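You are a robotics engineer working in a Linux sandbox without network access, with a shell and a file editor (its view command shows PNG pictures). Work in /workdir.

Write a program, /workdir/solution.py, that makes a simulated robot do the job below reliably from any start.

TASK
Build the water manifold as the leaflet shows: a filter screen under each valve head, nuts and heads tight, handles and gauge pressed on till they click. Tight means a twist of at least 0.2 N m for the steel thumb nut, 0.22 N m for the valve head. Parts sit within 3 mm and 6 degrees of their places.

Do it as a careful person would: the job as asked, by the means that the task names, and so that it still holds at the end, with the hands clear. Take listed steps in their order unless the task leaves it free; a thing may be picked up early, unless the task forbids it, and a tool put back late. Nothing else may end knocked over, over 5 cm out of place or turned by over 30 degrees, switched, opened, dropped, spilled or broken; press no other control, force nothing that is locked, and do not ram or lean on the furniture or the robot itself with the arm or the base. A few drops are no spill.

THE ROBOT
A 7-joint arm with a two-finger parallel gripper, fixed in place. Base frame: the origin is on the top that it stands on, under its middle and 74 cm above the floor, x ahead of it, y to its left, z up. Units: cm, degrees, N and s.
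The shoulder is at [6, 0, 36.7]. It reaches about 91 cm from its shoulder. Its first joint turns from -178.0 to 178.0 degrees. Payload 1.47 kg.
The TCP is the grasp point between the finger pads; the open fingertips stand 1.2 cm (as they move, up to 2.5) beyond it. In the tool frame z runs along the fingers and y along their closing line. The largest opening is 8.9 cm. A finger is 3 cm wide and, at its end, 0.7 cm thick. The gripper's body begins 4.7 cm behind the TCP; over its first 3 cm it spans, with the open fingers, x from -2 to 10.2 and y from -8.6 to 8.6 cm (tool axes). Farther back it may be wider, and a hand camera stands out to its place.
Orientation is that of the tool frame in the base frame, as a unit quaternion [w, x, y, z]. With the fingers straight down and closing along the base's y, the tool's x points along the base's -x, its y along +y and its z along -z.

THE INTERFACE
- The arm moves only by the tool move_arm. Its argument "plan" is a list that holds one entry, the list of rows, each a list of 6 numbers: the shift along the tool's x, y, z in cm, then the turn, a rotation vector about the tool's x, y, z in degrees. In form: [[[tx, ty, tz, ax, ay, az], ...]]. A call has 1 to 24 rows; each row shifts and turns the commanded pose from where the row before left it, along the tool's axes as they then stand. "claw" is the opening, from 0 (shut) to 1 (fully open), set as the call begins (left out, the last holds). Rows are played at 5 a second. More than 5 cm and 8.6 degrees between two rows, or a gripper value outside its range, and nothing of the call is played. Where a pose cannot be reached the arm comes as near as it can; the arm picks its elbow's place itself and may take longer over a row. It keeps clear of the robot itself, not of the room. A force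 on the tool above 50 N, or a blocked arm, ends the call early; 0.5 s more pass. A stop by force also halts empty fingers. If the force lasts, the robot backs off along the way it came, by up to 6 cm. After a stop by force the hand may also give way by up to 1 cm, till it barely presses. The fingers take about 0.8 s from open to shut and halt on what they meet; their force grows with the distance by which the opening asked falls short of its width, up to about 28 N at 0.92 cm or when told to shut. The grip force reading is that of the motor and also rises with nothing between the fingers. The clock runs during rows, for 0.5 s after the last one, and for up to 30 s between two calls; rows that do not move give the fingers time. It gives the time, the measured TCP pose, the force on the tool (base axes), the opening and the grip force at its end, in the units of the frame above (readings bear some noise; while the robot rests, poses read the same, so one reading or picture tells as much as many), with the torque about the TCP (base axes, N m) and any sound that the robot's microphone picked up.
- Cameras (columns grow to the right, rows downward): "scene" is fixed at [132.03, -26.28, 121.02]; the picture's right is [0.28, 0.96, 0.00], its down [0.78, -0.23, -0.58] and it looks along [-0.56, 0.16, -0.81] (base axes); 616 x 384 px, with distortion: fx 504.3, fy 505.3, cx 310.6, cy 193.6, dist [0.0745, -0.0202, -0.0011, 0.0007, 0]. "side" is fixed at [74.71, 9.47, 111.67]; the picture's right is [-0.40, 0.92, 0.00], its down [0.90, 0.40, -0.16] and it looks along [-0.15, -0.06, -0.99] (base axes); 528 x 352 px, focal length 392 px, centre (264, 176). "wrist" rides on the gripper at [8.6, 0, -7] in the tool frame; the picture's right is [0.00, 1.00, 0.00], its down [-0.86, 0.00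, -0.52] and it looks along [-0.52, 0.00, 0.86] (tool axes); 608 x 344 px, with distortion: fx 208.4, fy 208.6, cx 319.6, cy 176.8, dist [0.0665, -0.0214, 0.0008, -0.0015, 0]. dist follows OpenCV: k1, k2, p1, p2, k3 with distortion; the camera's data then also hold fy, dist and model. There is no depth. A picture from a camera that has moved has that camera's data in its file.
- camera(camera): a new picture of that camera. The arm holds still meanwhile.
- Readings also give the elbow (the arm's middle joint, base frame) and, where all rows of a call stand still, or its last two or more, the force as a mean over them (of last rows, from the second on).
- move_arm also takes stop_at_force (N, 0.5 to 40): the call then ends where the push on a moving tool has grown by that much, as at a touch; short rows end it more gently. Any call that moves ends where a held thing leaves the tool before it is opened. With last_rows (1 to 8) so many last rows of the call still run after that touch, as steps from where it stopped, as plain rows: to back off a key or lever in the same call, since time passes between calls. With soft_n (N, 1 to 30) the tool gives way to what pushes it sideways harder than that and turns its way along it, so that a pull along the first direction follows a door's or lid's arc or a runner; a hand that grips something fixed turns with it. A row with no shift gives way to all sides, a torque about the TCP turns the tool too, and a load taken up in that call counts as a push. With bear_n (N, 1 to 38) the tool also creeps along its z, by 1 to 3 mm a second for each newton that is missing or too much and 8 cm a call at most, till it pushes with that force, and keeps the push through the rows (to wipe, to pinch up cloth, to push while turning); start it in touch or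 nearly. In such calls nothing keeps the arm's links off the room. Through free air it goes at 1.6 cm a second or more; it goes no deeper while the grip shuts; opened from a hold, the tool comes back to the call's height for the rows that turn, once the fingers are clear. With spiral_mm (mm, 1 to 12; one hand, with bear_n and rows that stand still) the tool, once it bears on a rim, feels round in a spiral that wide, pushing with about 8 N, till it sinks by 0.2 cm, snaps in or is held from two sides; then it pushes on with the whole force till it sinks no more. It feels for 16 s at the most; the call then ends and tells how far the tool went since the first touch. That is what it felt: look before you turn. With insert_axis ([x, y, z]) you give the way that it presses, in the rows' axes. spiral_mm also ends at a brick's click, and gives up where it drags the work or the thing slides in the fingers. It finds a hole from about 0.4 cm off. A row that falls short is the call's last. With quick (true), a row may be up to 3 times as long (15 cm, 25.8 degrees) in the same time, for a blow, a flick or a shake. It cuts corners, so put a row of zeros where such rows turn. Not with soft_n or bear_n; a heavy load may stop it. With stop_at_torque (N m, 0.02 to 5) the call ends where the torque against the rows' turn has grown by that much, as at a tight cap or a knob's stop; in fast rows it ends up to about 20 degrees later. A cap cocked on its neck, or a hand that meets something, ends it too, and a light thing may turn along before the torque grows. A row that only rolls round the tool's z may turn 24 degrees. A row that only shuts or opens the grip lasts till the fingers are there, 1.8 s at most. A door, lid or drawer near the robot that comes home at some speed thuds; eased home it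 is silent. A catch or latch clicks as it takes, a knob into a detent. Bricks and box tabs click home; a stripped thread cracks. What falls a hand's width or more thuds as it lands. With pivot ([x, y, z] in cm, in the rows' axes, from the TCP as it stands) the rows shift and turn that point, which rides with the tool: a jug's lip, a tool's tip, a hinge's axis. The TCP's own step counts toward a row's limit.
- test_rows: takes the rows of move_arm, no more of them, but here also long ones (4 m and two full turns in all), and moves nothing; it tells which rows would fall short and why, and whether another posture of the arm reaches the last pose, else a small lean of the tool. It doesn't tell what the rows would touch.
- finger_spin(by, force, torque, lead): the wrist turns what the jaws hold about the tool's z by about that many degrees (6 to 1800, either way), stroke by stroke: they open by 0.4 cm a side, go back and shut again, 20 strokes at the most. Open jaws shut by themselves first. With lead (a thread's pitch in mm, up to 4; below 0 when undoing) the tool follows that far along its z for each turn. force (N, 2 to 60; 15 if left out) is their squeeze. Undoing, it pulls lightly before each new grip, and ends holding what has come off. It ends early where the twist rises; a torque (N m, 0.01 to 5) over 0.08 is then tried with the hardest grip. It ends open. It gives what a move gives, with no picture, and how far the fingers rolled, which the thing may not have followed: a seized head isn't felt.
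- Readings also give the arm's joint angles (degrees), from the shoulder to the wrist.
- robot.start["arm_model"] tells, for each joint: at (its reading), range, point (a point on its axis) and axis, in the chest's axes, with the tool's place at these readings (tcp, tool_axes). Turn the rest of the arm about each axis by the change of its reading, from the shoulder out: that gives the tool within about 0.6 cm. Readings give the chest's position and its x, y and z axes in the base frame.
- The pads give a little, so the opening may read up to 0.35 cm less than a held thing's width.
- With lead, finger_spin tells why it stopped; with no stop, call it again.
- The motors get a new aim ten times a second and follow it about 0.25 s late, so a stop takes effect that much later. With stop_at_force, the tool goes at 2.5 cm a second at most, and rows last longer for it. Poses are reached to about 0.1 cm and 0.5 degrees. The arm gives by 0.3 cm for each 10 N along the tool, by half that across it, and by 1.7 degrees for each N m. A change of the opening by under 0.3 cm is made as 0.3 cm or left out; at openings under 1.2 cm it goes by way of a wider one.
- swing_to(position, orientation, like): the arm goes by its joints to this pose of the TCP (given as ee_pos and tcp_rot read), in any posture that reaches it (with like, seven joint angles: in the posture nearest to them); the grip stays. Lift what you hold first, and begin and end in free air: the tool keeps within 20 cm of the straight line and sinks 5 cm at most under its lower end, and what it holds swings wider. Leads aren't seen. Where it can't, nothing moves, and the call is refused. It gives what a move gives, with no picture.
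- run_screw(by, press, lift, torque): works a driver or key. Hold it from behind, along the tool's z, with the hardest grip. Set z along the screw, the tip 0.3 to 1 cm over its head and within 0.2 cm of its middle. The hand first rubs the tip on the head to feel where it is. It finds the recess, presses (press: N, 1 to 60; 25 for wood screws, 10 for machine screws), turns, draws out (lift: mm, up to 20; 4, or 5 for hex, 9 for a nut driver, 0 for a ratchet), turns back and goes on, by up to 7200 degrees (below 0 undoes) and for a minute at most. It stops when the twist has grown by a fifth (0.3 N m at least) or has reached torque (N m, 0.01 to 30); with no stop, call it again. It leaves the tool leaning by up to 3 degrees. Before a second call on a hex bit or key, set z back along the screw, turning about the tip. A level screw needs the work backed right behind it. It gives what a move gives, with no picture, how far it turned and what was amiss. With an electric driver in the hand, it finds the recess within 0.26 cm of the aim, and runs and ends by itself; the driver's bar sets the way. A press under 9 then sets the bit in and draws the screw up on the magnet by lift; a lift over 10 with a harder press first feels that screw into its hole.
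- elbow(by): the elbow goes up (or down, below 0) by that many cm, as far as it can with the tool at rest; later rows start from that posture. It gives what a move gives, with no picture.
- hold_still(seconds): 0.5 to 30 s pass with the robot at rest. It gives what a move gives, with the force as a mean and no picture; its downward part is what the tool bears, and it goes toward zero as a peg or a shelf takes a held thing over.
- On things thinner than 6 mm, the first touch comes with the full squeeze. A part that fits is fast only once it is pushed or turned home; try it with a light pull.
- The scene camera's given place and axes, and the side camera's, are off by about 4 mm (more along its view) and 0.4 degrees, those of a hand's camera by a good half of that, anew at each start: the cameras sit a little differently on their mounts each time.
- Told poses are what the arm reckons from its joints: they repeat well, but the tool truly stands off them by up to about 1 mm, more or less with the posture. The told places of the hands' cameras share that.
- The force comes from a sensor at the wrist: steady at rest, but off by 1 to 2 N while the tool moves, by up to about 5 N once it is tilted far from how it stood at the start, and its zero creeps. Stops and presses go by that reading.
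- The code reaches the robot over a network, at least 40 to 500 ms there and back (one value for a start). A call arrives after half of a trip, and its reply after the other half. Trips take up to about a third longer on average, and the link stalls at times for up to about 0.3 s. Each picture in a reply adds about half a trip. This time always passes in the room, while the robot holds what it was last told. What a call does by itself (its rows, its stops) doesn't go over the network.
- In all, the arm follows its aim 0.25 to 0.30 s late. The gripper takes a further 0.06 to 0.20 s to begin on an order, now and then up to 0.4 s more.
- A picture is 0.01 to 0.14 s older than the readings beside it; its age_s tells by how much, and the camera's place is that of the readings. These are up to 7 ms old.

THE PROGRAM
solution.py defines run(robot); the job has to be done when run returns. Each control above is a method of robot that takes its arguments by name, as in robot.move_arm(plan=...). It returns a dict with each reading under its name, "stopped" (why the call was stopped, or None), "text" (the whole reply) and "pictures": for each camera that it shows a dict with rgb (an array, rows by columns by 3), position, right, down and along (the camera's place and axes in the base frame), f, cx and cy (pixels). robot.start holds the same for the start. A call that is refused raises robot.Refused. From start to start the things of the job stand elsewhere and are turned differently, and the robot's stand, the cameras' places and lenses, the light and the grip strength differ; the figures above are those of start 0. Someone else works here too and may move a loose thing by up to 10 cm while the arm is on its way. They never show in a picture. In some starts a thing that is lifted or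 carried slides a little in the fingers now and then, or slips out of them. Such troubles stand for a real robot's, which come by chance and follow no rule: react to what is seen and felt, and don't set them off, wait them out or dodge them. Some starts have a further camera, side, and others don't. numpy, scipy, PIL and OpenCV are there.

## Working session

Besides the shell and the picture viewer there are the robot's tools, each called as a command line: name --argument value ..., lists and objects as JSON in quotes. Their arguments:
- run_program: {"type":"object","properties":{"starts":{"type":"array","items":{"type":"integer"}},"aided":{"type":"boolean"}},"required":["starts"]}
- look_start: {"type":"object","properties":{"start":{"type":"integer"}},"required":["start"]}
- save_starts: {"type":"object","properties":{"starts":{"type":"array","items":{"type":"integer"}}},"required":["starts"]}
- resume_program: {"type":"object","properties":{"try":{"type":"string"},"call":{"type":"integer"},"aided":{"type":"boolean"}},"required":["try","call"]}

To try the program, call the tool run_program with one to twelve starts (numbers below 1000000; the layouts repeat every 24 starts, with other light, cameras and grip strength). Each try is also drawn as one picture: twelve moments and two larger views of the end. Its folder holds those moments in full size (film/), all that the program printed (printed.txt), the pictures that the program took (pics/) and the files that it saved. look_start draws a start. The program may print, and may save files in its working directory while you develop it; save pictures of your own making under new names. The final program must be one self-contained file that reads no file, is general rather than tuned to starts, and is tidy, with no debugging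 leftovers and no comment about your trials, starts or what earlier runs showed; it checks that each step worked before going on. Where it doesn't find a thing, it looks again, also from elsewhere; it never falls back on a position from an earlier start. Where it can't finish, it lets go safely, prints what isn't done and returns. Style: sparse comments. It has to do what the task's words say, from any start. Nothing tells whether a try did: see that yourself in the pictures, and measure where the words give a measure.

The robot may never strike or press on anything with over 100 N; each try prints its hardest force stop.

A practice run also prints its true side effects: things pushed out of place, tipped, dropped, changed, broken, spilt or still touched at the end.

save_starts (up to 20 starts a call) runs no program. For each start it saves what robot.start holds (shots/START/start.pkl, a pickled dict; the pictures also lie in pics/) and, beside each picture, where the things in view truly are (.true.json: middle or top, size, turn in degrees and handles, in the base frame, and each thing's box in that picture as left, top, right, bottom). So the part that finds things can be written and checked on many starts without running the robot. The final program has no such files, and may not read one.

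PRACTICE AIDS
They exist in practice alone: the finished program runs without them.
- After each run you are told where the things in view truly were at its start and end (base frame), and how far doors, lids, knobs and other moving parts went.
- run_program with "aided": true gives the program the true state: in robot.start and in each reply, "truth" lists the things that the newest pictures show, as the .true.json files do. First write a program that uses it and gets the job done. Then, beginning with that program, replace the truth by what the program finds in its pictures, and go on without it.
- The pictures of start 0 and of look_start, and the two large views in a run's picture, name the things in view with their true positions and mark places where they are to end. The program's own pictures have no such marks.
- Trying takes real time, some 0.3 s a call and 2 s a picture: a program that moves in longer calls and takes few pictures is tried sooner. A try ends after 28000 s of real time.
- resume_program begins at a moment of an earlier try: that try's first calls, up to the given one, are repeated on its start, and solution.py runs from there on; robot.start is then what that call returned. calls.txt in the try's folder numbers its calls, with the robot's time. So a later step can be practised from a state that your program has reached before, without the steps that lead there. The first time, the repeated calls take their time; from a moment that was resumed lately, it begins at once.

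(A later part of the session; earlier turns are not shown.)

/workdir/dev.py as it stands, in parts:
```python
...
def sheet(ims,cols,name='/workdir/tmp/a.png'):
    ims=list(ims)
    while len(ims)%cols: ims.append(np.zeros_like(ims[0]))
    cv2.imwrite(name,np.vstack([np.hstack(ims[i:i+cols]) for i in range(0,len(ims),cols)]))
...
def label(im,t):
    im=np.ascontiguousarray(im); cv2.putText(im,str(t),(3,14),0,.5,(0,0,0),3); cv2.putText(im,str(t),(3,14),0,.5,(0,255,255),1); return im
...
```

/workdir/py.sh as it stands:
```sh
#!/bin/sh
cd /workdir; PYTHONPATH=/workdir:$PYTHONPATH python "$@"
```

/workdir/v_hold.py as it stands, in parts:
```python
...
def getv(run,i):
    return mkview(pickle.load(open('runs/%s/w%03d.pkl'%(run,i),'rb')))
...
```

run_program --starts '[200,201,202,203,204,205,206,207]' --aided true

```text
start 200: the program ran to its end; ended at 524 s after 231 calls; force stops 0; side effects: none; picture: runs/034_start200/film.png
truly, at the start (base frame, cm): manifold bracket middle [50.0, 2.6, 4.5], turned 133.0 degrees; hot water bar middle [62.9, -25.4, 3.4], turned 133.0 degrees; cold water bar middle [70.9, -20.5, 3.4], turned -55.0 degrees; clamp bar middle [77.4, -18.3, 1.9], turned -137.0 degrees; clamp bar middle [81.0, -17.6, 1.9], turned 44.0 degrees; filter screen middle [36.3, -0.3, 2.5], turned 121.0 degrees; filter screen middle [41.5, 33.2, 2.5], turned -82.0 degrees; filter screen middle [45.1, 28.5, 2.5], turned -73.0 degrees; filter screen middle [28.7, 33.3, 2.5], turned -157.0 degrees; steel thumb nut middle [72.2, 0.1, 2.1], turned 176.0 degrees; steel thumb nut middle [71.0, 11.8, 0.9], turned 108.0 degrees; valve head middle [33.7, 30.0, 2.8], turned 95.0 degrees; valve head middle [27.5, 25.2, 2.8], turned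 46.0 degrees; valve head middle [39.8, 21.7, 2.8], turned -55.0 degrees; valve head middle [26.1, 39.8, 1.4], turned -26.0 degrees; red valve handle middle [31.1, 14.8, 2.1], turned -1.0 degrees
truly, at the end (base frame, cm): manifold bracket middle [50.0, 2.6, 4.5], turned 133.0 degrees; hot water bar middle [46.8, -0.3, 4.7], turned 133.0 degrees; cold water bar middle [53.3, 5.7, 4.7], turned 134.0 degrees; clamp bar middle [42.7, 9.7, 6.1], turned 134.0 degrees; clamp bar middle [39.4, 1.0, 5.6], turned -49.0 degrees; filter screen middle [31.9, 8.6, 1.9], turned -154.0 degrees; filter screen middle [41.5, 33.2, 2.5], turned -82.0 degrees; filter screen middle [45.1, 28.5, 2.5], turned -73.0 degrees; filter screen middle [28.7, 33.3, 2.5], turned -157.0 degrees; steel thumb nut middle [72.2, 0.0, 2.1], turned 176.0 degrees; steel thumb nut middle [71.0, 11.8, 0.9], turned 108.0 degrees; valve head middle [33.7, 30.0, 2.8], turned 95.0 degrees; valve head middle [27.5, 25.2, 2.8], turned 46.0 degrees; valve head middle [39.8, 21.7, 2.8], turned -55.0 degrees; valve head middle [26.1, 39.8, 1.4], turned -26.0 degrees; red valve handle middle [31.1, 14.8, 2.1], turned -1.0 degrees
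Fitted: hot bar
Fitted: cold bar
Fitted: clamp bar
Trying again: the clamp bar isn't where it was
Stopping: no clamp bar is to be found
Not done: clamp bar, thumb nut, thumb nut, filter screen, filter screen, filter screen, filter screen, valve head, valve head, valve head, valve head, red handle, red handle, blue handle, blue handle, gauge

start 201: the program ran to its end; ended at 562 s after 284 calls; force stops 0; side effects: none; picture: runs/034_start201/film.png
truly, at the start (base frame, cm): manifold bracket middle [33.1, -32.4, 4.5], turned 83.0 degrees; hot water bar middle [19.2, -70.5, 3.1], turned 90.0 degrees; cold water bar middle [27.7, -61.1, 3.4], turned 83.0 degrees; clamp bar middle [32.7, -56.6, 1.9], turned -9.0 degrees; clamp bar middle [36.9, -74.5, 1.9], turned -116.0 degrees; filter screen middle [48.0, -40.3, 2.5], turned 41.0 degrees; filter screen middle [48.5, -32.0, 2.5], turned -57.0 degrees; filter screen middle [52.1, -2.5, 2.5], turned -10.0 degrees; filter screen middle [37.8, 13.3, 1.3], turned 108.0 degrees; steel thumb nut middle [44.1, -40.3, 2.1], turned -9.0 degrees; steel thumb nut middle [45.3, -64.1, 2.1], turned -67.0 degrees; valve head middle [51.1, -15.6, 2.8], turned -8.0 degrees; valve head middle [51.5, -9.0, 2.8], turned 177.0 degrees; valve head middle [42.2, -2.0, 2.8], turned 59.0 degrees; valve head middle [35.4, 3.5, 2.8], turned 33.0 degrees; red valve handle middle [32.7, -7.6, 2.1], turned 63.0 degrees
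truly, at the end (base frame, cm): manifold bracket middle [33.1, -32.4, 4.5], turned 83.0 degrees; hot water bar middle [28.9, -32.0, 4.7], turned 83.0 degrees; cold water bar middle [37.5, -33.0, 4.7], turned 83.0 degrees; clamp bar middle [31.7, -24.5, 6.4], turned -97.0 degrees; clamp bar middle [33.9, -22.2, 6.1], turned 83.0 degrees; filter screen middle [48.0, -40.3, 2.5], turned 41.0 degrees; filter screen middle [48.5, -32.0, 2.5], turned -57.0 degrees; filter screen middle [52.1, -2.5, 2.5], turned -10.0 degrees; filter screen middle [37.8, 13.3, 1.3], turned 108.0 degrees; steel thumb nut middle [44.1, -40.3, 2.1], turned -9.0 degrees; steel thumb nut middle [45.3, -64.1, 2.1], turned -67.0 degrees; valve head middle [51.1, -15.6, 2.8], turned -8.0 degrees; valve head middle [51.5, -9.0, 2.8], turned 177.0 degrees; valve head middle [42.2, -2.0, 2.8], turned 59.0 degrees; valve head middle [35.4, 3.5, 2.8], turned 33.0 degrees; red valve handle middle [32.7, -7.6, 2.1], turned 63.0 degrees
Fitted: hot bar
Fitted: cold bar
Trying again: the clamp bar isn't where it was
Fitted: clamp bar
Trying again: the clamp bar can't be gripped where it lies
Trying again: the clamp bar can't be gripped where it lies
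Trying again: the clamp bar can't be gripped where it lies
Trying again: the clamp bar can't be gripped where it lies
Stopping: no clamp bar is to be found
Not done: clamp bar, thumb nut, thumb nut, filter screen, filter screen, filter screen, filter screen, valve head, valve head, valve head, valve head, red handle, red handle, blue handle, blue handle, gauge

start 202: the program ran to its end; ended at 833 s after 289 calls; force stops 0; side effects: none; picture: runs/034_start202/film.png
truly, at the start (base frame, cm): manifold bracket middle [50.3, 14.7, 4.5], turned 142.0 degrees; hot water bar middle [67.1, -11.2, 3.4], turned 142.0 degrees; cold water bar middle [72.1, -4.9, 3.4], turned 142.0 degrees; clamp bar middle [82.9, -4.2, 1.9], turned -128.0 degrees; clamp bar middle [87.0, 4.7, 1.9], turned 101.0 degrees; filter screen middle [40.3, 7.3, 2.5], turned -148.0 degrees; filter screen middle [39.5, 45.2, 2.5], turned -113.0 degrees; filter screen middle [40.3, 40.5, 2.5], turned 36.0 degrees; filter screen middle [18.8, 28.6, 2.5], turned 41.0 degrees; steel thumb nut middle [73.1, 6.3, 2.1], turned -79.0 degrees; steel thumb nut middle [65.1, 22.8, 2.1], turned -94.0 degrees; valve head middle [37.1, 33.8, 2.8], turned -32.0 degrees; valve head middle [43.3, 35.7, 2.8], turned 133.0 degrees; valve head middle [28.4, 52.9, 2.8], turned 20.0 degrees; valve head middle [14.7, 44.2, 1.6], turned -52.0 degrees; red valve handle middle [30.2, 19.0, 2.1], turned 142.0 degrees
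truly, at the end (base frame, cm): manifold bracket middle [50.3, 14.7, 4.5], turned 142.0 degrees; hot water bar middle [47.7, 11.2, 4.6], turned 142.0 degrees; cold water bar middle [53.1, 18.1, 4.6], turned 142.0 degrees; clamp bar middle [58.0, 7.9, 6.1], turned 142.0 degrees; clamp bar middle [42.0, 20.7, 6.1], turned 142.0 degrees; filter screen middle [28.4, 1.1, 0.7], turned -118.0 degrees; filter screen middle [39.6, 45.2, 2.5], turned -113.0 degrees; filter screen middle [40.3, 40.5, 2.5], turned 36.0 degrees; filter screen middle [18.8, 28.6, 2.5], turned 41.0 degrees; steel thumb nut middle [41.9, 20.6, 7.7], turned -130.0 degrees; steel thumb nut middle [58.1, 7.9, 7.7], turned 134.0 degrees; valve head middle [37.1, 33.8, 2.8], turned -32.0 degrees; valve head middle [43.3, 35.7, 2.8], turned 133.0 degrees; valve head middle [28.4, 52.9, 2.8], turned 20.0 degrees; valve head middle [14.7, 44.2, 1.6], turned -52.0 degrees; red valve handle middle [30.2, 19.0, 2.1], turned 142.0 degrees
Fitted: hot bar
Fitted: cold bar
Fitted: clamp bar
Fitted: clamp bar
Fitted: thumb nut
Fitted: thumb nut
gauge fitted
Stopping: enough
Not done: filter screen, filter screen, filter screen, filter screen, valve head, valve head, valve head, valve head, red handle, red handle, blue handle, blue handle, gauge

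start 203: the program ran to its end; ended at 807 s after 268 calls; force stops 0; side effects: none; picture: runs/034_start203/film.png
truly, at the start (base frame, cm): manifold bracket middle [53.4, -12.0, 4.5], turned 133.0 degrees; hot water bar middle [66.3, -40.1, 3.4], turned 133.0 degrees; cold water bar middle [72.1, -34.6, 3.4], turned 133.0 degrees; clamp bar middle [79.3, -32.6, 1.9], turned 47.0 degrees; clamp bar middle [78.2, -23.0, 1.9], turned -138.0 degrees; filter screen middle [39.7, 14.9, 2.5], turned -119.0 degrees; filter screen middle [46.1, 7.4, 2.5], turned -167.0 degrees; filter screen middle [46.4, 25.2, 0.7], turned -46.0 degrees; filter screen middle [29.9, 24.6, 1.3], turned -17.0 degrees; steel thumb nut middle [50.6, -29.3, 2.1], turned -93.0 degrees; steel thumb nut middle [61.7, -1.2, 2.1], turned -65.0 degrees; valve head middle [35.9, 6.9, 2.8], turned -70.0 degrees; valve head middle [55.7, 10.5, 2.8], turned 120.0 degrees; valve head middle [32.5, 11.5, 3.7], turned 133.0 degrees; valve head middle [23.2, 10.0, 2.8], turned -52.0 degrees; red valve handle middle [34.2, -4.8, 2.1], turned 133.0 degrees
truly, at the end (base frame, cm): manifold bracket middle [53.5, -12.0, 4.5], turned 133.0 degrees; hot water bar middle [50.4, -15.0, 4.6], turned 133.0 degrees; cold water bar middle [56.8, -9.0, 4.6], turned 133.0 degrees; clamp bar middle [60.2, -19.9, 6.1], turned -47.0 degrees; clamp bar middle [46.1, -4.9, 6.1], turned 133.0 degrees; filter screen middle [39.7, 14.9, 2.5], turned -119.0 degrees; filter screen middle [46.1, 7.4, 2.5], turned -167.0 degrees; filter screen middle [46.4, 25.2, 0.7], turned -46.0 degrees; filter screen middle [29.9, 24.6, 1.3], turned -17.0 degrees; steel thumb nut middle [46.0, -4.9, 7.7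], turned -105.0 degrees; steel thumb nut middle [60.2, -19.8, 7.7], turned -9.0 degrees; valve head middle [35.9, 6.9, 2.8], turned -70.0 degrees; valve head middle [55.7, 10.5, 2.8], turned 120.0 degrees; valve head middle [32.5, 11.5, 3.7], turned 133.0 degrees; valve head middle [23.2, 10.0, 2.8], turned -52.0 degrees; red valve handle middle [34.2, -4.8, 2.1], turned 133.0 degrees
Fitted: hot bar
Fitted: cold bar
Fitted: clamp bar
Fitted: clamp bar
Fitted: thumb nut
Fitted: thumb nut
gauge fitted
Stopping: enough
Not done: filter screen, filter screen, filter screen, filter screen, valve head, valve head, valve head, valve head, red handle, red handle, blue handle, blue handle, gauge

start 204: the program ran to its end; ended at 404 s after 212 calls; force stops 0; side effects: none; picture: runs/034_start204/film.png
truly, at the start (base frame, cm): manifold bracket middle [49.3, 3.9, 4.5], turned 129.0 degrees; hot water bar middle [60.0, -25.1, 3.4], turned 129.0 degrees; cold water bar middle [66.2, -20.1, 3.4], turned 129.0 degrees; clamp bar middle [78.4, -22.3, 1.9], turned 25.0 degrees; clamp bar middle [78.9, -16.0, 1.9], turned -141.0 degrees; filter screen middle [32.5, 3.0, 2.5], turned -46.0 degrees; filter screen middle [44.7, 36.9, 2.5], turned -87.0 degrees; filter screen middle [54.9, 29.9, 0.7], turned -49.0 degrees; filter screen middle [29.1, 37.8, 2.5], turned 30.0 degrees; steel thumb nut middle [76.1, -3.8, 2.1], turned -138.0 degrees; steel thumb nut middle [69.4, -3.7, 2.1], turned -57.0 degrees; valve head middle [40.1, 31.4, 2.8], turned -101.0 degrees; valve head middle [45.1, 24.3, 2.8], turned 3.0 degrees; valve head middle [40.1, 18.3, 2.8], turned -139.0 degrees; valve head middle [39.8, 41.8, 2.8], turned 55.0 degrees; red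 valve handle middle [34.2, 15.6, 2.1], turned 111.0 degrees
truly, at the end (base frame, cm): manifold bracket middle [49.4, 3.9, 4.5], turned 129.0 degrees; hot water bar middle [46.0, 1.1, 4.7], turned 129.0 degrees; cold water bar middle [52.8, 6.7, 4.7], turned 129.0 degrees; clamp bar middle [43.9, 5.3, 7.5], turned -51.0 degrees; clamp bar middle [42.5, 11.6, 6.1], turned 129.0 degrees; filter screen middle [32.5, 3.0, 2.5], turned -46.0 degrees; filter screen middle [44.7, 36.9, 2.5], turned -87.0 degrees; filter screen middle [54.9, 29.9, 0.7], turned -49.0 degrees; filter screen middle [29.1, 37.8, 2.5], turned 30.0 degrees; steel thumb nut middle [76.1, -3.8, 2.1], turned -138.0 degrees; steel thumb nut middle [69.4, -3.7, 2.1], turned -57.0 degrees; valve head middle [40.1, 31.4, 2.8], turned -101.0 degrees; valve head middle [45.1, 24.3, 2.8], turned 3.0 degrees; valve head middle [40.1, 18.3, 2.8], turned -139.0 degrees; valve head middle [39.8, 41.8, 2.8], turned 55.0 degrees; red valve handle middle [34.2, 15.6, 2.1], turned 111.0 degrees
Fitted: hot bar
Fitted: cold bar
Fitted: clamp bar
Stopping: no clamp bar is to be found
Not done: clamp bar, thumb nut, thumb nut, filter screen, filter screen, filter screen, filter screen, valve head, valve head, valve head, valve head, red handle, red handle, blue handle, blue handle, gauge

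start 205: the program ran to its end; ended at 639 s after 289 calls; force stops 0; side effects: none; picture: runs/034_start205/film.png
truly, at the start (base frame, cm): manifold bracket middle [51.1, 6.3, 4.5], turned 140.0 degrees; hot water bar middle [67.0, -20.1, 3.4], turned 140.0 degrees; cold water bar middle [72.2, -14.0, 3.4], turned 140.0 degrees; clamp bar middle [80.6, -11.3, 1.9], turned -130.0 degrees; clamp bar middle [83.8, -7.5, 1.9], turned -130.0 degrees; filter screen middle [44.1, 34.2, 2.5], turned -130.0 degrees; filter screen middle [33.2, 29.6, 2.5], turned -170.0 degrees; filter screen middle [40.2, 25.1, 2.5], turned 130.0 degrees; filter screen middle [17.3, 30.0, 2.5], turned -1.0 degrees; steel thumb nut middle [52.6, -12.2, 2.1], turned 99.0 degrees; steel thumb nut middle [74.7, 8.3, 2.1], turned 174.0 degrees; valve head middle [61.1, 20.2, 2.8], turned 110.0 degrees; valve head middle [39.4, 39.8, 2.5], turned -40.0 degrees; valve head middle [31.8, 49.2, 1.6], turned -118.0 degrees; valve head middle [21.1, 43.4, 1.4], turned 155.0 degrees; red valve handle middle [21.5, 17.0, 2.1], turned 63.0 degrees
truly, at the end (base frame, cm): manifold bracket middle [51.1, 6.3, 4.5], turned 140.0 degrees; hot water bar middle [48.2, 3.0, 4.7], turned 140.0 degrees; cold water bar middle [53.9, 9.7, 4.6], turned 140.0 degrees; clamp bar middle [42.9, 12.6, 6.1], turned 140.0 degrees; clamp bar middle [58.5, -0.8, 6.1], turned 140.0 degrees; filter screen middle [44.1, 34.2, 2.5], turned -130.0 degrees; filter screen middle [33.2, 29.6, 2.5], turned -170.0 degrees; filter screen middle [40.2, 25.1, 2.5], turned 130.0 degrees; filter screen middle [17.3, 30.0, 2.5], turned -1.0 degrees; steel thumb nut middle [42.8, 12.5, 7.7], turned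 108.0 degrees; steel thumb nut middle [46.8, 10.7, 2.6], turned 157.0 degrees; valve head middle [61.1, 20.1, 2.8], turned 110.0 degrees; valve head middle [39.4, 39.9, 2.5], turned -40.0 degrees; valve head middle [31.8, 49.2, 1.6], turned -118.0 degrees; valve head middle [21.1, 43.4, 1.4], turned 155.0 degrees; red valve handle middle [21.5, 17.0, 2.1], turned 63.0 degrees
Fitted: hot bar
Fitted: cold bar
Fitted: clamp bar
Fitted: clamp bar
Fitted: thumb nut
Trying again: the thumb nut can't be gripped where it lies
Trying again: the thumb nut can't be gripped where it lies
Trying again: the thumb nut can't be gripped where it lies
Trying again: the thumb nut can't be gripped where it lies
Trying again: the thumb nut can't be gripped where it lies
Trying again: the thumb nut can't be gripped where it lies
Trying again: the thumb nut can't be gripped where it lies
Trying again: the thumb nut can't be gripped where it lies
Trying again: the thumb nut can't be gripped where it lies
Trying again: the thumb nut can't be gripped where it lies
Trying again: the thumb nut can't be gripped where it lies
Trying again: the thumb nut can't be gripped where it lies
Trying again: the thumb nut can't be gripped where it lies
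Trying again: the thumb nut can't be gripped where it lies
Stopping: the thumb nut can't be fitted
Not done: thumb nut, filter screen, filter screen, filter screen, filter screen, valve head, valve head, valve head, valve head, red handle, red handle, blue handle, blue handle, gauge

start 206: the program ran to its end; ended at 414 s after 194 calls; force stops 0; side effects: none; picture: runs/034_start206/film.png
truly, at the start (base frame, cm): manifold bracket middle [34.7, -30.0, 4.5], turned 92.0 degrees; hot water bar middle [25.7, -59.5, 3.4], turned 92.0 degrees; cold water bar middle [33.7, -59.3, 3.4], turned 92.0 degrees; clamp bar middle [41.2, -63.9, 1.9], turned -178.0 degrees; clamp bar middle [49.1, -69.7, 1.9], turned 175.0 degrees; filter screen middle [53.1, 5.1, 1.3], turned 105.0 degrees; filter screen middle [20.5, -23.6, 2.5], turned 40.0 degrees; filter screen middle [19.6, -0.9, 2.5], turned 90.0 degrees; filter screen middle [45.3, 16.1, 1.3], turned -97.0 degrees; steel thumb nut middle [54.7, -56.7, 1.2], turned -86.0 degrees; steel thumb nut middle [54.4, -35.2, 1.2], turned 102.0 degrees; valve head middle [48.5, -14.7, 2.8], turned -178.0 degrees; valve head middle [36.3, 0.2, 2.8], turned -163.0 degrees; valve head middle [49.4, -29.8, 2.8], turned 63.0 degrees; valve head middle [29.8, 9.2, 2.8], turned -150.0 degrees; red valve handle middle [25.2, -11.8, 2.1], turned 92.0 degrees
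truly, at the end (base frame, cm): manifold bracket middle [34.7, -30.0, 4.5], turned 92.0 degrees; hot water bar middle [30.4, -30.2, 4.7], turned 92.0 degrees; cold water bar middle [39.2, -30.0, 4.7], turned 92.0 degrees; clamp bar middle [34.0, -19.8, 6.1], turned 92.0 degrees; clamp bar middle [40.4, -22.4, 5.6], turned -75.0 degrees; filter screen middle [53.1, 5.1, 1.3], turned 105.0 degrees; filter screen middle [20.5, -23.6, 2.5], turned 40.0 degrees; filter screen middle [19.6, -0.9, 2.5], turned 90.0 degrees; filter screen middle [45.3, 16.1, 1.3], turned -97.0 degrees; steel thumb nut middle [54.7, -56.7, 1.2], turned -86.0 degrees; steel thumb nut middle [54.4, -35.2, 1.2], turned 102.0 degrees; valve head middle [48.5, -14.7, 2.8], turned -178.0 degrees; valve head middle [36.3, 0.2, 2.8], turned -163.0 degrees; valve head middle [49.4, -29.8, 2.8], turned 63.0 degrees; valve head middle [29.8, 9.2, 2.8], turned -150.0 degrees; red valve handle middle [25.2, -11.8, 2.1], turned 92.0 degrees
Fitted: hot bar
Fitted: cold bar
Fitted: clamp bar
Stopping: no clamp bar is to be found
Not done: clamp bar, thumb nut, thumb nut, filter screen, filter screen, filter screen, filter screen, valve head, valve head, valve head, valve head, red handle, red handle, blue handle, blue handle, gauge

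start 207: the program ran to its end; ended at 610 s after 271 calls; force stops 0; side effects: none; picture: runs/034_start207/film.png
truly, at the start (base frame, cm): manifold bracket middle [33.1, -30.6, 4.5], turned 92.0 degrees; hot water bar middle [24.2, -60.1, 3.4], turned 92.0 degrees; cold water bar middle [32.1, -59.8, 3.4], turned 92.0 degrees; clamp bar middle [41.9, -61.1, 1.9], turned -113.0 degrees; clamp bar middle [45.7, -72.6, 1.8], turned 26.0 degrees; filter screen middle [51.0, -44.7, 2.5], turned -55.0 degrees; filter screen middle [20.2, -17.0, 2.5], turned -105.0 degrees; filter screen middle [39.3, 0.8, 2.5], turned -150.0 degrees; filter screen middle [37.0, 4.6, 2.5], turned 52.0 degrees; steel thumb nut middle [50.8, -54.1, 2.1], turned -101.0 degrees; steel thumb nut middle [45.4, -38.5, 2.1], turned 23.0 degrees; valve head middle [45.8, -32.4, 2.8], turned 93.0 degrees; valve head middle [50.8, -15.6, 2.1], turned -86.0 degrees; valve head middle [46.6, -5.6, 2.8], turned -91.0 degrees; valve head middle [42.0, 6.9, 2.8], turned -41.0 degrees; red valve handle middle [26.3, -11.6, 2.1], turned 2.0 degrees
truly, at the end (base frame, cm): manifold bracket middle [33.1, -30.6, 4.5], turned 92.0 degrees; hot water bar middle [28.7, -30.7, 4.7], turned 92.0 degrees; cold water bar middle [37.5, -30.5, 4.6], turned 92.0 degrees; clamp bar middle [32.2, -20.4, 6.1], turned 93.0 degrees; clamp bar middle [32.9, -40.8, 6.1], turned -87.0 degrees; filter screen middle [51.0, -44.7, 2.5], turned -55.0 degrees; filter screen middle [20.2, -17.0, 2.5], turned -105.0 degrees; filter screen middle [39.3, 0.8, 2.5], turned -150.0 degrees; filter screen middle [37.0, 4.6, 2.5], turned 52.0 degrees; steel thumb nut middle [32.7, -34.8, 2.6],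 turned -24.0 degrees; steel thumb nut middle [32.2, -20.3, 7.7], turned 13.0 degrees; valve head middle [45.8, -32.4, 2.8], turned 93.0 degrees; valve head middle [50.8, -15.6, 2.1], turned -86.0 degrees; valve head middle [46.6, -5.6, 2.8], turned -91.0 degrees; valve head middle [42.0, 6.9, 2.8], turned -41.0 degrees; red valve handle middle [26.3, -11.6, 2.1], turned 2.0 degrees
Fitted: hot bar
Fitted: cold bar
Fitted: clamp bar
Fitted: clamp bar
Fitted: thumb nut
Stopping: no thumb nut is to be found
Not done: thumb nut, filter screen, filter screen, filter screen, filter screen, valve head, valve head, valve head, valve head, red handle, red handle, blue handle, blue handle, gauge
```

```bash
cd /workdir; for s in 200 201 204 205 206 207; do echo == $s; grep -A14 FAULT runs/034_start$s/log.txt | tail -15 | sed 's/  */ /g' | cut -c1-120 | head -9; done; cat v_hold.py; cat t_gap.py | head -40
```

```text
== 200
 35 FAULT clamp bar [ 6.03 7.83 11.17]
 35 search clamp bar 0
 38 forget filter screen [36.24 -0.36 2.51] 0.09
 44 inspect clamp bar 4 0.01 0.23 clamp bar ?
 44 plan 9.61 90.0 tilt 0.0 open 3.9 at [7.13 7.83 2.45] 90.0
 45 recheck [0.03 0.09 0. ] 0.07 ?
 45 TROUBLE the clamp bar isn't where it was t 317.3 B [6.61 9.84 9.56] F [0.6, 0.5, 0.1] gap 3.93 
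 49 inspect clamp bar 4 0.0 0.17 clamp bar ?
 49 search clamp bar 0
== 201
 38 FAULT clamp bar [ 9. 1.78 11.13]
 38 search clamp bar 0
 45 search clamp bar 1
 58 inspect clamp bar 2 0.12 0.48 clamp bar ?
 58 TROUBLE the clamp bar can't be gripped where it lies t 306.6 B [13.38 21.34 14.62] F [-0.1, -1.0, 0.5] gap 8.88 
 62 inspect clamp bar 4 0.04 0.29 clamp bar ?
 62 TROUBLE the clamp bar can't be gripped where it lies t 321.7 B [12.48 22.28 16. ] F [-0.1, -1.0, 0.5] gap 8.88 
 66 inspect clamp bar 4 0.25 0.3 clamp bar ?
 66 TROUBLE the clamp bar can't be gripped where it lies t 341.0 B [16.02 18.31 12.55] F [0.2, -0.6, 0.4] gap 8.88 
== 204
 35 FAULT clamp bar [ 4.56 2.96 11. ]
 35 search clamp bar 0
 46 inspect clamp bar 4 0.0 0.24 clamp bar ?
 46 search clamp bar 1
 59 inspect clamp bar 2 0.02 0.11 clamp bar ?
 63 inspect clamp bar 4 0.01 0.1 clamp bar ?
 65 inspect clamp bar 2 0.02 0.11 clamp bar ?
 67 inspect clamp bar 2 0.02 0.12 clamp bar ?
 69 inspect clamp bar 2 0.02 0.11 clamp bar ?
== 205
 48 FAULT thumb nut [ 5.55 -3.29 13.23]
 48 search thumb nut 0
 55 inspect thumb nut 2 0 0 None None
 55 search thumb nut 1
 66 search thumb nut 2
 77 search thumb nut 3
 90 inspect thumb nut 2 0.03 0.49 thumb nut ?
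 90 TROUBLE the thumb nut can't be gripped where it lies t 560.9 B [23.79 20.34 15.23] F [-0.4, 0.5, 0.9] gap 8.89 
 92 inspect thumb nut 2 0.03 0.48 thumb nut ?
== 206
 35 FAULT clamp bar [ 8.89 -5.8 11.05]
 35 search clamp bar 0
 44 inspect clamp bar 4 0.01 0.22 clamp bar ?
 44 search clamp bar 1
 57 search clamp bar 2
 68 search clamp bar 3
 81 END 16 left t 413.5 B [ 10.24 -12.9 25.08] F [-0.3, 0.0, 0.6] gap 8.87 
== 207
 53 FAULT thumb nut [-5.39 -2.68 13.25]
 53 search thumb nut 0
 60 inspect thumb nut 4 0.0 0.32 filter screen ?
 60 search thumb nut 1
 73 search thumb nut 2
 84 search thumb nut 3
105 END 14 left t 609.6 B [-11.18 10.27 25.83] F [0.2, 0.8, -0.2] gap 8.88 
from dev import *
K={k.name:k for f in FAMILIES for k in f}
def getv(run,i):
    return mkview(pickle.load(open('runs/%s/w%03d.pkl'%(run,i),'rb')))
if __name__=='__main__':
  ims=[]
  for i in eval(sys.argv[2]):
    v=getv(sys.argv[1],i); d=v.d; im=np.ascontiguousarray(v.rgb[:,:,::-1])
    for j,(n,T,f) in enumerate(d['things']):
        held=d['load'] and d['load'][0]==j
        if held: T=v.tool@d['load'][1]
        if (T[:3,3]-v.eye)@v.pose[:3,2]>5 and (held or len(sys.argv)>3):
          for u in outline(v,K[n].shape,T,spacing=3)[1]: im[int(round(u[1])),int(round(u[0]))]=(0,255,0) if held else (255,0,255)
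    ims.append(label(im,i))
  if os.path.exists('tmp/a.png'): os.remove('tmp/a.png')
  sheet(ims,2 if len(ims)<5 else 3)
from v_hold import *
np.set_printoptions(suppress=True,linewidth=200,precision=1)
def world(run,ck=0):
    c=pickle.load(open('runs/%s/ck%02d.pkl'%(run,ck),'rb')); sc=Scene(); sc.bench,sc.bracket,sc.leaflet=c['bench'],c['bracket'],c['leaflet']
    for n,T,f in c['things']: sc.things.append(Thing(K[n],T)); sc.things[-1].fitted=f
    class R: start=c['start']
    return sc,Arm(R,sc)
def world_at(run,i):
    sc,arm=world(run); d=getv(run,i).d; sc.things=[]; sc.bracket=d['bracket']
    for n,T,f in d['things']: sc.things.append(Thing(K[n],T)); sc.things[-1].fitted=f
    arm.joints,arm.tool,arm.opening=d['joints'],d['tool'],d['gap']
    if d['load']: arm.load=sc.things[d['load'][0]],d['load'][1]
    return sc,arm
if __name__=='__main__':
  for r in sorted(glob.glob('runs/01[78]_*')):
    run=r[5:]; sc,arm=world(run); G=[]
    for i,f in enumerate(sorted(glob.glob(r+'/w*.pkl'))):
        d=pickle.load(open(f,'rb')); q=d['joints']; q0=arm.kin.postures(d['tool'])[0][0]
        e,e0=arm.kin.forward(q)[1][0,3],arm.kin.forward(q0)[1][0,3]
        G.append((sc.arm_gaps(*arm.kin.links(q))[0],sc.arm_gaps(*arm.kin.links(q0))[0],e0[2]-e[2],i,q,q0))
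    print(run,'sag pct',np.percentile([g[2] for g in G],[50,75,90,97,100]))
    for g in sorted(G,key=lambda g:g[0])[:3]:
        if g[0]<2.5: print('    ',np.array(g[:3]),*g[3:])
def trace(run):
    f=open('runs/%s/trace.pkl'%run,'rb')
    while True:
        try: yield pickle.load(f)
        except EOFError: break
def toolof(r):
    w,x,y,z=r['tcp_rot']; return pose(r['ee_pos'],Rotation.from_quat([x,y,z,w]).as_matrix())
```

```bash
cd /workdir; cat > tmp/e.py <<'EOF'
from v_hold import *
ims=[]
for s,i in ((200,36),(201,39),(204,36),(205,49),(206,36),(207,54)):
    for j in range(3):
        v=getv('034_start%d'%s,i+j); im=np.ascontiguousarray(v.rgb[:,:,::-1])
        im=im[52:292,170:470]
        ims.append(label(cv2.resize(im,None,fx=1,fy=1),'%d:%d'%(s,i+j)))
if os.path.exists('tmp/a.png'): os.remove('tmp/a.png')
sheet(ims,6)
EOF
./py.sh tmp/e.py; cat src/p2_fit.py
```

```text
# ---------------------------------------------------------------- fitting shapes to pictures

def outline(view, shape, T, others=(), spacing=1.5):
    """Visible edge samples of a shape: local points, pixels and pixel normals."""
    edges, fraction = shape.visible_edges(apply(inverse(T), view.eye), spacing / view.scale(T[:3, 3]))
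    local, tangent = shape.edge_points(edges, fraction)
    points = apply(T, local)
    pixels = view.project(points)
    run = view.project(apply(T, local + 0.05 * tangent)) - pixels
    keep = view.shows(pixels) & (np.linalg.norm(run, axis=1) > 0.012 * view.scale(T[:3, 3]))
    for other, place in others:
        back = inverse(place)
        keep &= ~other.hides(apply(back, view.eye), apply(back, points))
    outline.last = edges[keep], fraction[keep]  #DEV
    return local[keep], pixels[keep], unit(run[keep])[:, ::-1] * (1, -1)


def find_edges(view, pixels, normals, reach, faint=0.14):
    """The likeliest step in colour along each normal: where it lies and how clear it is."""
    steps = np.arange(-np.ceil(reach) - 1, np.ceil(reach) + 1.01, 0.5)
    line = pixels[:, None] + normals[:, None] * steps[:, None]
    side = 0.7 * normals[:, None, ::-1] * (1, -1)
    left, right = sample(view.tones, line - side), sample(view.tones, line + side)
    slope = length((left + right)[:, 2:] - (left + right)[:, :-2]) / 2
    askew = length(left - right)[:, 2:-2]
    before, middle, after = slope[:, :-2], slope[:, 1:-1], slope[:, 2:]
    offset = steps[2:-2] + 0.25 * (before - after) / np.minimum(before - 2 * middle + after, -1e-6)
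    clarity = middle ** 2 / (middle ** 2 + faint ** 2 + 2 * askew ** 2) * ((middle >= before) & (middle > after))
    best = np.argmax(clarity * middle ** 0.3 * np.exp(-np.minimum((offset / reach) ** 2, 30)), 1)
    rows = np.arange(len(best))
    return np.clip(offset[rows, best], -2 * reach, 2 * reach), clarity[rows, best]


def match_edges(view, shape, T, reach, others=()):
    local, pixels, normals = outline(view, shape, T, others)
    if not len(local):
        return local, pixels, normals, np.zeros(0)
    offset, clarity = find_edges(view, pixels, normals, reach)
    return local, pixels + normals * offset[:, None], normals, clarity


def edge_errors(view, T, marks):
    local, pixels, normals, _ = marks
    return np.sum((view.project(apply(T, local)) - pixels) * normals, 1)


def robust_step(errors, x, weights, spread, slack):
    """Gauss-Newton steps on errors(x), with x held to about +-slack."""
    base = errors(x)
    J = np.column_stack([(errors(x + d) - base) / 1e-4 for d in 1e-4 * np.eye(len(x))])
    prior = np.diag((2.0 / np.asarray(slack, float)) ** 2)
    step = np.zeros(len(x))
    for _ in range(4):
        w = weights / (1 + ((base + J @ step) / spread) ** 2)
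        step = -np.linalg.solve(J.T @ (J * w[:, None]) + prior, J.T @ (w * base) + prior @ x)
    return x + step


def fit(views, shape, place, slack, others=(), reaches=(4, 3, 2, 1.5, 1.2)):
    """The pose place(x) at which the shape's edges lie best on those in the views."""
    x = np.zeros(len(slack))
    for reach in reaches:
        marks = [match_edges(v, shape, place(x), reach, others) for v in views]

        def errors(trial):
            T = place(trial)
            return np.concatenate([edge_errors(v, T, m) for v, m in zip(views, marks)])

        x = robust_step(errors, x, np.concatenate([m[3] for m in marks]), 0.4 * reach, slack)
    return place(x)


def sliding(T):
    """Poses that differ from T by a level shift and a turn about the vertical."""
    return lambda x: nudged(T, np.array([x[0], x[1], 0, 0, 0, x[2]]))


def refit(views, shape, T, others=(), cm=0.6, degrees=20, **options):
    slack = [cm] * 3 + [np.radians(degrees)] * 3
    return fit(views, shape, functools.partial(nudged, T), slack, others, **options)


def edge_support(view, shape, T, others=()):
    """For each visible edge sample, how clearly the picture has an edge there."""
    _, pixels, normals = outline(view, shape, T, others)
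    if not len(pixels):
        return np.zeros(0)
    offset, clarity = find_edges(view, pixels, normals, 2)
    weighted = normals.T * clarity
    shift = np.linalg.solve(weighted @ normals + np.eye(2), weighted @ offset)
    offset, clarity = find_edges(view, pixels + shift, normals, 1.5, faint=0.07)
    return clarity * np.exp(-(offset / 0.8) ** 2)


def support(views, shape, T, others=()):
    """The share of the shape's outline that lies on edges in the views."""
    return float(np.concatenate([edge_support(v, shape, T, others) for v in views] + [[0]]).mean())
```

View /workdir/tmp/a.png

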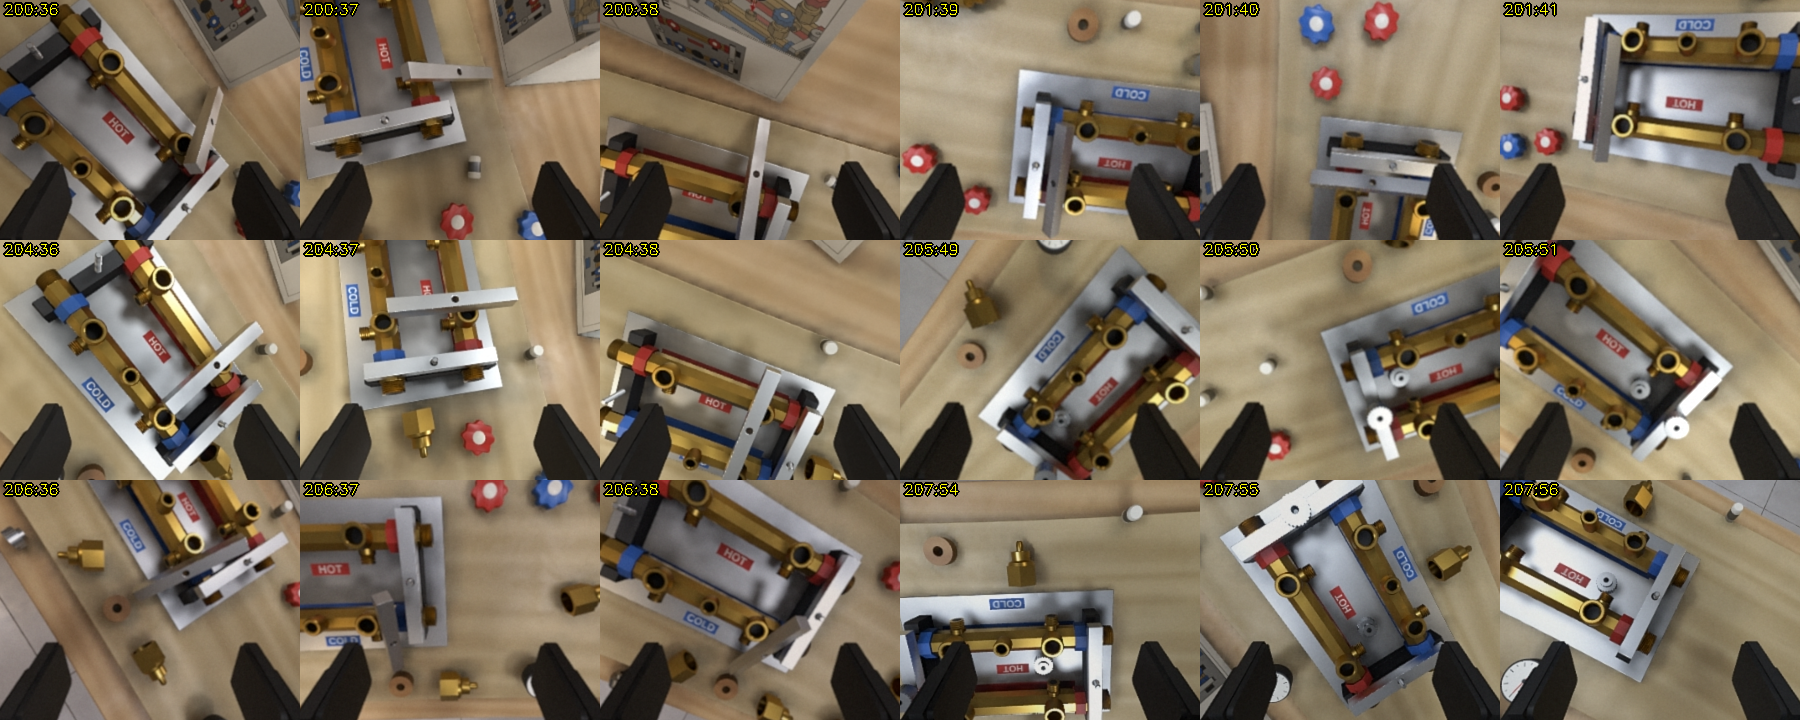

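```bash
cd /workdir; grep -c "can't be gripped" runs/02[4-9]_*/log.txt runs/03[0-3]_*/log.txt | grep -v ":0"; sed -n 1,298p src/p0_base.py | grep -v '^$' | sed -n 14,260p; sed -n 1,16p src/p3_find.py
```

```text
runs/027_start57/log.txt:1
runs/028_start48/log.txt:1
runs/029_start81/log.txt:5
runs/032_start122/log.txt:2
class Trouble(Exception):
    """A step did not work out; it may be tried again."""
class Displaced(Trouble):
    """The bracket isn't where it was."""
class Hopeless(Exception):
    """The job can't be carried on."""
# ---------------------------------------------------------------- geometry
def length(v):
    return np.sqrt(np.einsum("...i,...i", v, v))
def unit(v):
    v = np.asarray(v, float)
    return v / np.maximum(length(v), 1e-12)[..., None]
def turn(axis, degrees):
    return cv2.Rodrigues(np.radians(degrees) * unit(axis))[0]
def pose(position=(0, 0, 0), rotation=None):
    T = np.eye(4)
    T[:3, 3] = position
    if rotation is not None:
        T[:3, :3] = rotation
    return T
def flat_pose(x, y, z, yaw):
    return pose((x, y, z), turn(Z, yaw))
def frame(z, x_hint):
    z = unit(z)
    y = unit(np.cross(z, x_hint))
    return np.column_stack([np.cross(y, z), y, z])
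def inverse(T):
    return pose(-T[:3, :3].T @ T[:3, 3], T[:3, :3].T)
def apply(T, points):
    return np.asarray(points, float) @ T[:3, :3].T + T[:3, 3]
def apply_each(poses, points):
    return points @ np.swapaxes(poses[..., :3, :3], -1, -2) + poses[..., None, :3, 3]
def shifted(T, by):
    return pose(T[:3, 3] + by, T[:3, :3])
def nudged(T, twist):
    """T moved by twist[:3] and turned about its own origin by twist[3:] (radians)."""
    return pose(T[:3, 3] + twist[:3], cv2.Rodrigues(np.array(twist[3:], float))[0] @ T[:3, :3])
def rotvec(R):
    return Rotation.from_matrix(R).as_rotvec()
def rolled(degrees):
    return pose(rotation=turn(X, degrees))
def roll_of(T):
    return np.degrees(np.arctan2(T[2, 1], T[2, 2]))
def twist_between(A, B):
    return np.r_[B[:3, 3] - A[:3, 3], rotvec(B[:3, :3] @ A[:3, :3].T)]
def distance(A, B):
    return float(np.linalg.norm(A[:3, 3] - B[:3, 3]))
def angle(a, b):
    return float(np.degrees(np.arccos(np.clip(unit(a) @ unit(b), -1, 1))))
def rotation_onto(a, b):
    axis = np.cross(a, b)
    return turn(axis if np.linalg.norm(axis) > 1e-9 else X, angle(a, b))
def heading(v):
    return float(np.degrees(np.arctan2(v[1], v[0])))
def wrap(degrees, period=360):
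    return (degrees + period / 2) % period - period / 2
class Solid:
    """A convex body between two polygons of equally many corners."""
    def __init__(self, low, high, smooth=False, colour=None):
        self.corners = np.vstack([low, high]).astype(float)
        self.smooth = smooth
        self.colour = colour
    def at(self, T):
        low, high = np.split(apply(T, self.corners), 2)
        return Solid(low, high, self.smooth, self.colour)
def box(x0, x1, y0, y1, z0, z1, colour=None):
    ring = [(x0, y0), (x1, y0), (x1, y1), (x0, y1)]
    return Solid([(*p, z0) for p in ring], [(*p, z1) for p in ring], colour=colour)
def drum(radius, z0, z1, colour=None, sides=24, top=None, phase=0):
    a = np.radians(phase + 360 * np.arange(sides) / sides)
    ring = np.c_[np.cos(a), np.sin(a), np.zeros(sides)]
    return Solid(ring * radius + Z * z0, ring * (top or radius) + Z * z1, sides > 8, colour)
class Shape:
    """A union of convex solids, with their faces and edges."""
    def __init__(self, *solids):
        self.solids = solids
        normals, offsets, starts, ends, sides, sharp = [], [], [], [], [], []
        for solid in solids:
            low, high = np.split(solid.corners, 2)
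            n, first = len(low), len(offsets)
            low_next, high_next = np.roll(low, -1, 0), np.roll(high, -1, 0)
            caps = [np.cross(r[n // 3] - r[0], r[2 * n // 3] - r[0]) for r in (low, high)]
            normal = unit(np.vstack([np.cross(low_next - low, high - low), caps]))
            anchor = np.vstack([low, low[0], high[0]])
            normal *= np.sign(np.sum(normal * (anchor - solid.corners.mean(0)), 1))[:, None]
            starts.append(first)
            normals.extend(normal)
            offsets.extend(np.sum(normal * anchor, 1))
            for i in range(n):
                ends += [(low[i], high[i]), (low[i], low_next[i]), (high[i], high_next[i])]
                sides += [(first + i, first + j) for j in ((i - 1) % n, n, n + 1)]
                sharp += [not solid.smooth, True, True]
        self.normals, self.offsets = np.array(normals), np.array(offsets)
        self.starts, self.ends = np.array(starts), np.array(ends)
        self.sides, self.sharp = np.array(sides), np.array(sharp)
        self.corners = np.vstack([s.corners for s in solids])
        self.radius = float(np.linalg.norm(self.corners, axis=1).max())
    def gap(self, points):
        """Lower bound of each point's distance from the shape; below 0 inside."""
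        heights = points @ self.normals.T - self.offsets
        return np.maximum.reduceat(heights, self.starts, axis=-1).min(-1)
    def hides(self, eye, points, shrink=0.015):
        if len(points) * len(self.offsets) > 2e5:
            return np.concatenate([self.hides(eye, half) for half in np.array_split(points, 2)])
        rate = (points - eye) @ self.normals.T
        rate[np.abs(rate) < 1e-9] = 1e-9
        t = (self.offsets - shrink - self.normals @ eye) / rate
        enter = np.maximum.reduceat(np.where(rate < 0, t, 0), self.starts, axis=1)
        leave = np.minimum.reduceat(np.where(rate > 0, t, 1), self.starts, axis=1)
        return (enter < leave).any(1)
    def along_edges(self, edges, spacing):
        """Evenly spread samples of these edges, as edge numbers and fractions."""
        lengths = length(self.ends[edges, 1] - self.ends[edges, 0])
        total = np.cumsum(lengths)
        marks = np.arange(spacing / 2, total[-1], spacing)
        k = np.searchsorted(total, marks)
        return edges[k], 1 - (total[k] - marks) / lengths[k]
    def edge_points(self, edges, fraction):
        a, b = self.ends[edges, 0], self.ends[edges, 1]
        return a + (b - a) * fraction[:, None], unit(b - a)
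    def visible_edges(self, eye, spacing):
        front = (self.normals @ eye > self.offsets)[self.sides]
        drawn = (front[:, 0] != front[:, 1]) | (self.sharp & front.any(1))
        edges, fraction = self.along_edges(np.flatnonzero(drawn), spacing)
        seen = ~self.hides(eye, self.edge_points(edges, fraction)[0])
        return edges[seen], fraction[seen]
    def wire(self, spacing):
        return self.edge_points(*self.along_edges(np.flatnonzero(self.sharp), spacing))[0]
    def cloud(self):
        return self.wire(0.4)
def tip_depth(gap):
    """How far the fingertips stand beyond the TCP at this opening."""
    return float(np.sqrt(5.5 ** 2 - (gap / 2 - 0.9) ** 2) - 2.99)
def slab(x, y0, y1, z):
    return [(-x, y0, z), (x, y0, z), (x, y1, z), (-x, y1, z)]
def finger_solids(gap):
    tip, inner = tip_depth(gap), gap / 2
    one = [box(-1.55, 1.55, inner, inner + 0.7, tip - 1.7, tip),
           Solid(slab(1.55, inner, inner + 1.25, tip - 4.1), slab(1.55, inner, inner + 1.0, tip - 1.7)),
           Solid(slab(1.6, inner + 0.2, inner + 3.4, tip - 6.9), slab(1.6, inner + 0.2, inner + 1.9, tip - 3.8)),
           Solid(slab(1.6, 1.2, 5.6, -9.0), slab(1.6, inner + 0.3, inner + 3.9, tip - 5.6))]
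    return one + [s.at(flat_pose(0, 0, 0, 180)) for s in one]
class View:
    """A picture with its camera's pose and lens."""
    def __init__(self, picture, tool=None, gap=None):
        self.rgb = np.ascontiguousarray(picture["rgb"])
        axes = np.column_stack([picture[k] for k in ("right", "down", "along")])
        self.told = pose(picture["position"], frame(axes[:, 2], axes[:, 0]))
        self.pose = self.told
        self.focal = np.array([picture["f"], picture.get("fy", picture["f"])])
        self.centre = np.array([picture["cx"], picture["cy"]])
        self.dist = np.array(picture.get("dist", np.zeros(5)), float)
        self.tool = tool
        self.size = np.array(self.rgb.shape[1::-1])
        self.clear = np.zeros(self.rgb.shape[:2], np.uint8)
        self.clear[3:-3, 3:-3] = 1
        if tool is not None:
            self.clear[-20:] = 0
            for solid in finger_solids(gap):
                self.fill(self.clear, apply(tool, solid.corners), 0)
            self.clear = cv2.erode(self.clear, np.ones((7, 7), np.uint8))
    @property
    def eye(self):
        return self.pose[:3, 3]
    def tones(self):
        return np.log(self.rgb.astype(np.float32) + 60)
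    def project(self, points):
        local = (np.asarray(points, float) - self.eye) @ self.pose[:3, :3]
        flat = local[..., :2] / np.maximum(local[..., 2:], 0.5)
        x, y = flat[..., 0], flat[..., 1]
        r2 = np.minimum(x * x + y * y, 3.2)
        k1, k2, p1, p2, k3 = self.dist
        radial = 1 + r2 * (k1 + r2 * (k2 + r2 * k3))
        bent = np.stack([x * radial + 2 * p1 * x * y + p2 * (r2 + 2 * x * x),
                         y * radial + 2 * p2 * x * y + p1 * (r2 + 2 * y * y)], -1)
        return bent * self.focal + self.centre
    def rays(self, pixels):
        bent = (np.asarray(pixels, float).reshape(-1, 1, 2) - self.centre) / self.focal
        flat = cv2.undistortPoints(bent, np.eye(3), self.dist).reshape(-1, 2)
        return unit(np.c_[flat, np.ones(len(flat))]) @ self.pose[:3, :3].T
    def on_level(self, pixels, z):
        rays = self.rays(pixels)
        return self.eye + rays * ((z - self.eye[2]) / np.minimum(rays[:, 2:], -1e-3))
    def fill(self, canvas, points, value):
        pixels = np.clip(self.project(points), -3000, 3000)
        hull = cv2.convexHull(np.round(pixels * 8).astype(np.int32))
        cv2.fillConvexPoly(canvas, hull, value, shift=3)
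    def shows(self, pixels):
        u, v = np.moveaxis(np.clip(np.round(pixels), 0, self.size - 1).astype(int), -1, 0)
        return self.clear[v, u] > 0
    def scale(self, point):
        """Pixels per cm at this point."""
        return self.focal[0] / max((point - self.eye) @ self.pose[:3, 2], 3.0)
def sample(image, pixels):
    pixels = np.asarray(pixels, np.float32)
    return cv2.remap(image, pixels[..., 0], pixels[..., 1], cv2.INTER_LINEAR, borderMode=cv2.BORDER_REPLICATE)


# ---------------------------------------------------------------- finding the bracket and the leaflet

def ramp(value, low, high):
    return np.clip((value - low) / (high - low), 0, 1)


def level_grid(xs, ys, z):
    return np.stack([*np.meshgrid(xs, ys), np.full((len(ys), len(xs)), z)], -1)


def log_colours(view):
    return np.log(cv2.GaussianBlur(view.rgb.astype(np.float32), (0, 0), 0.6) + 8)
```

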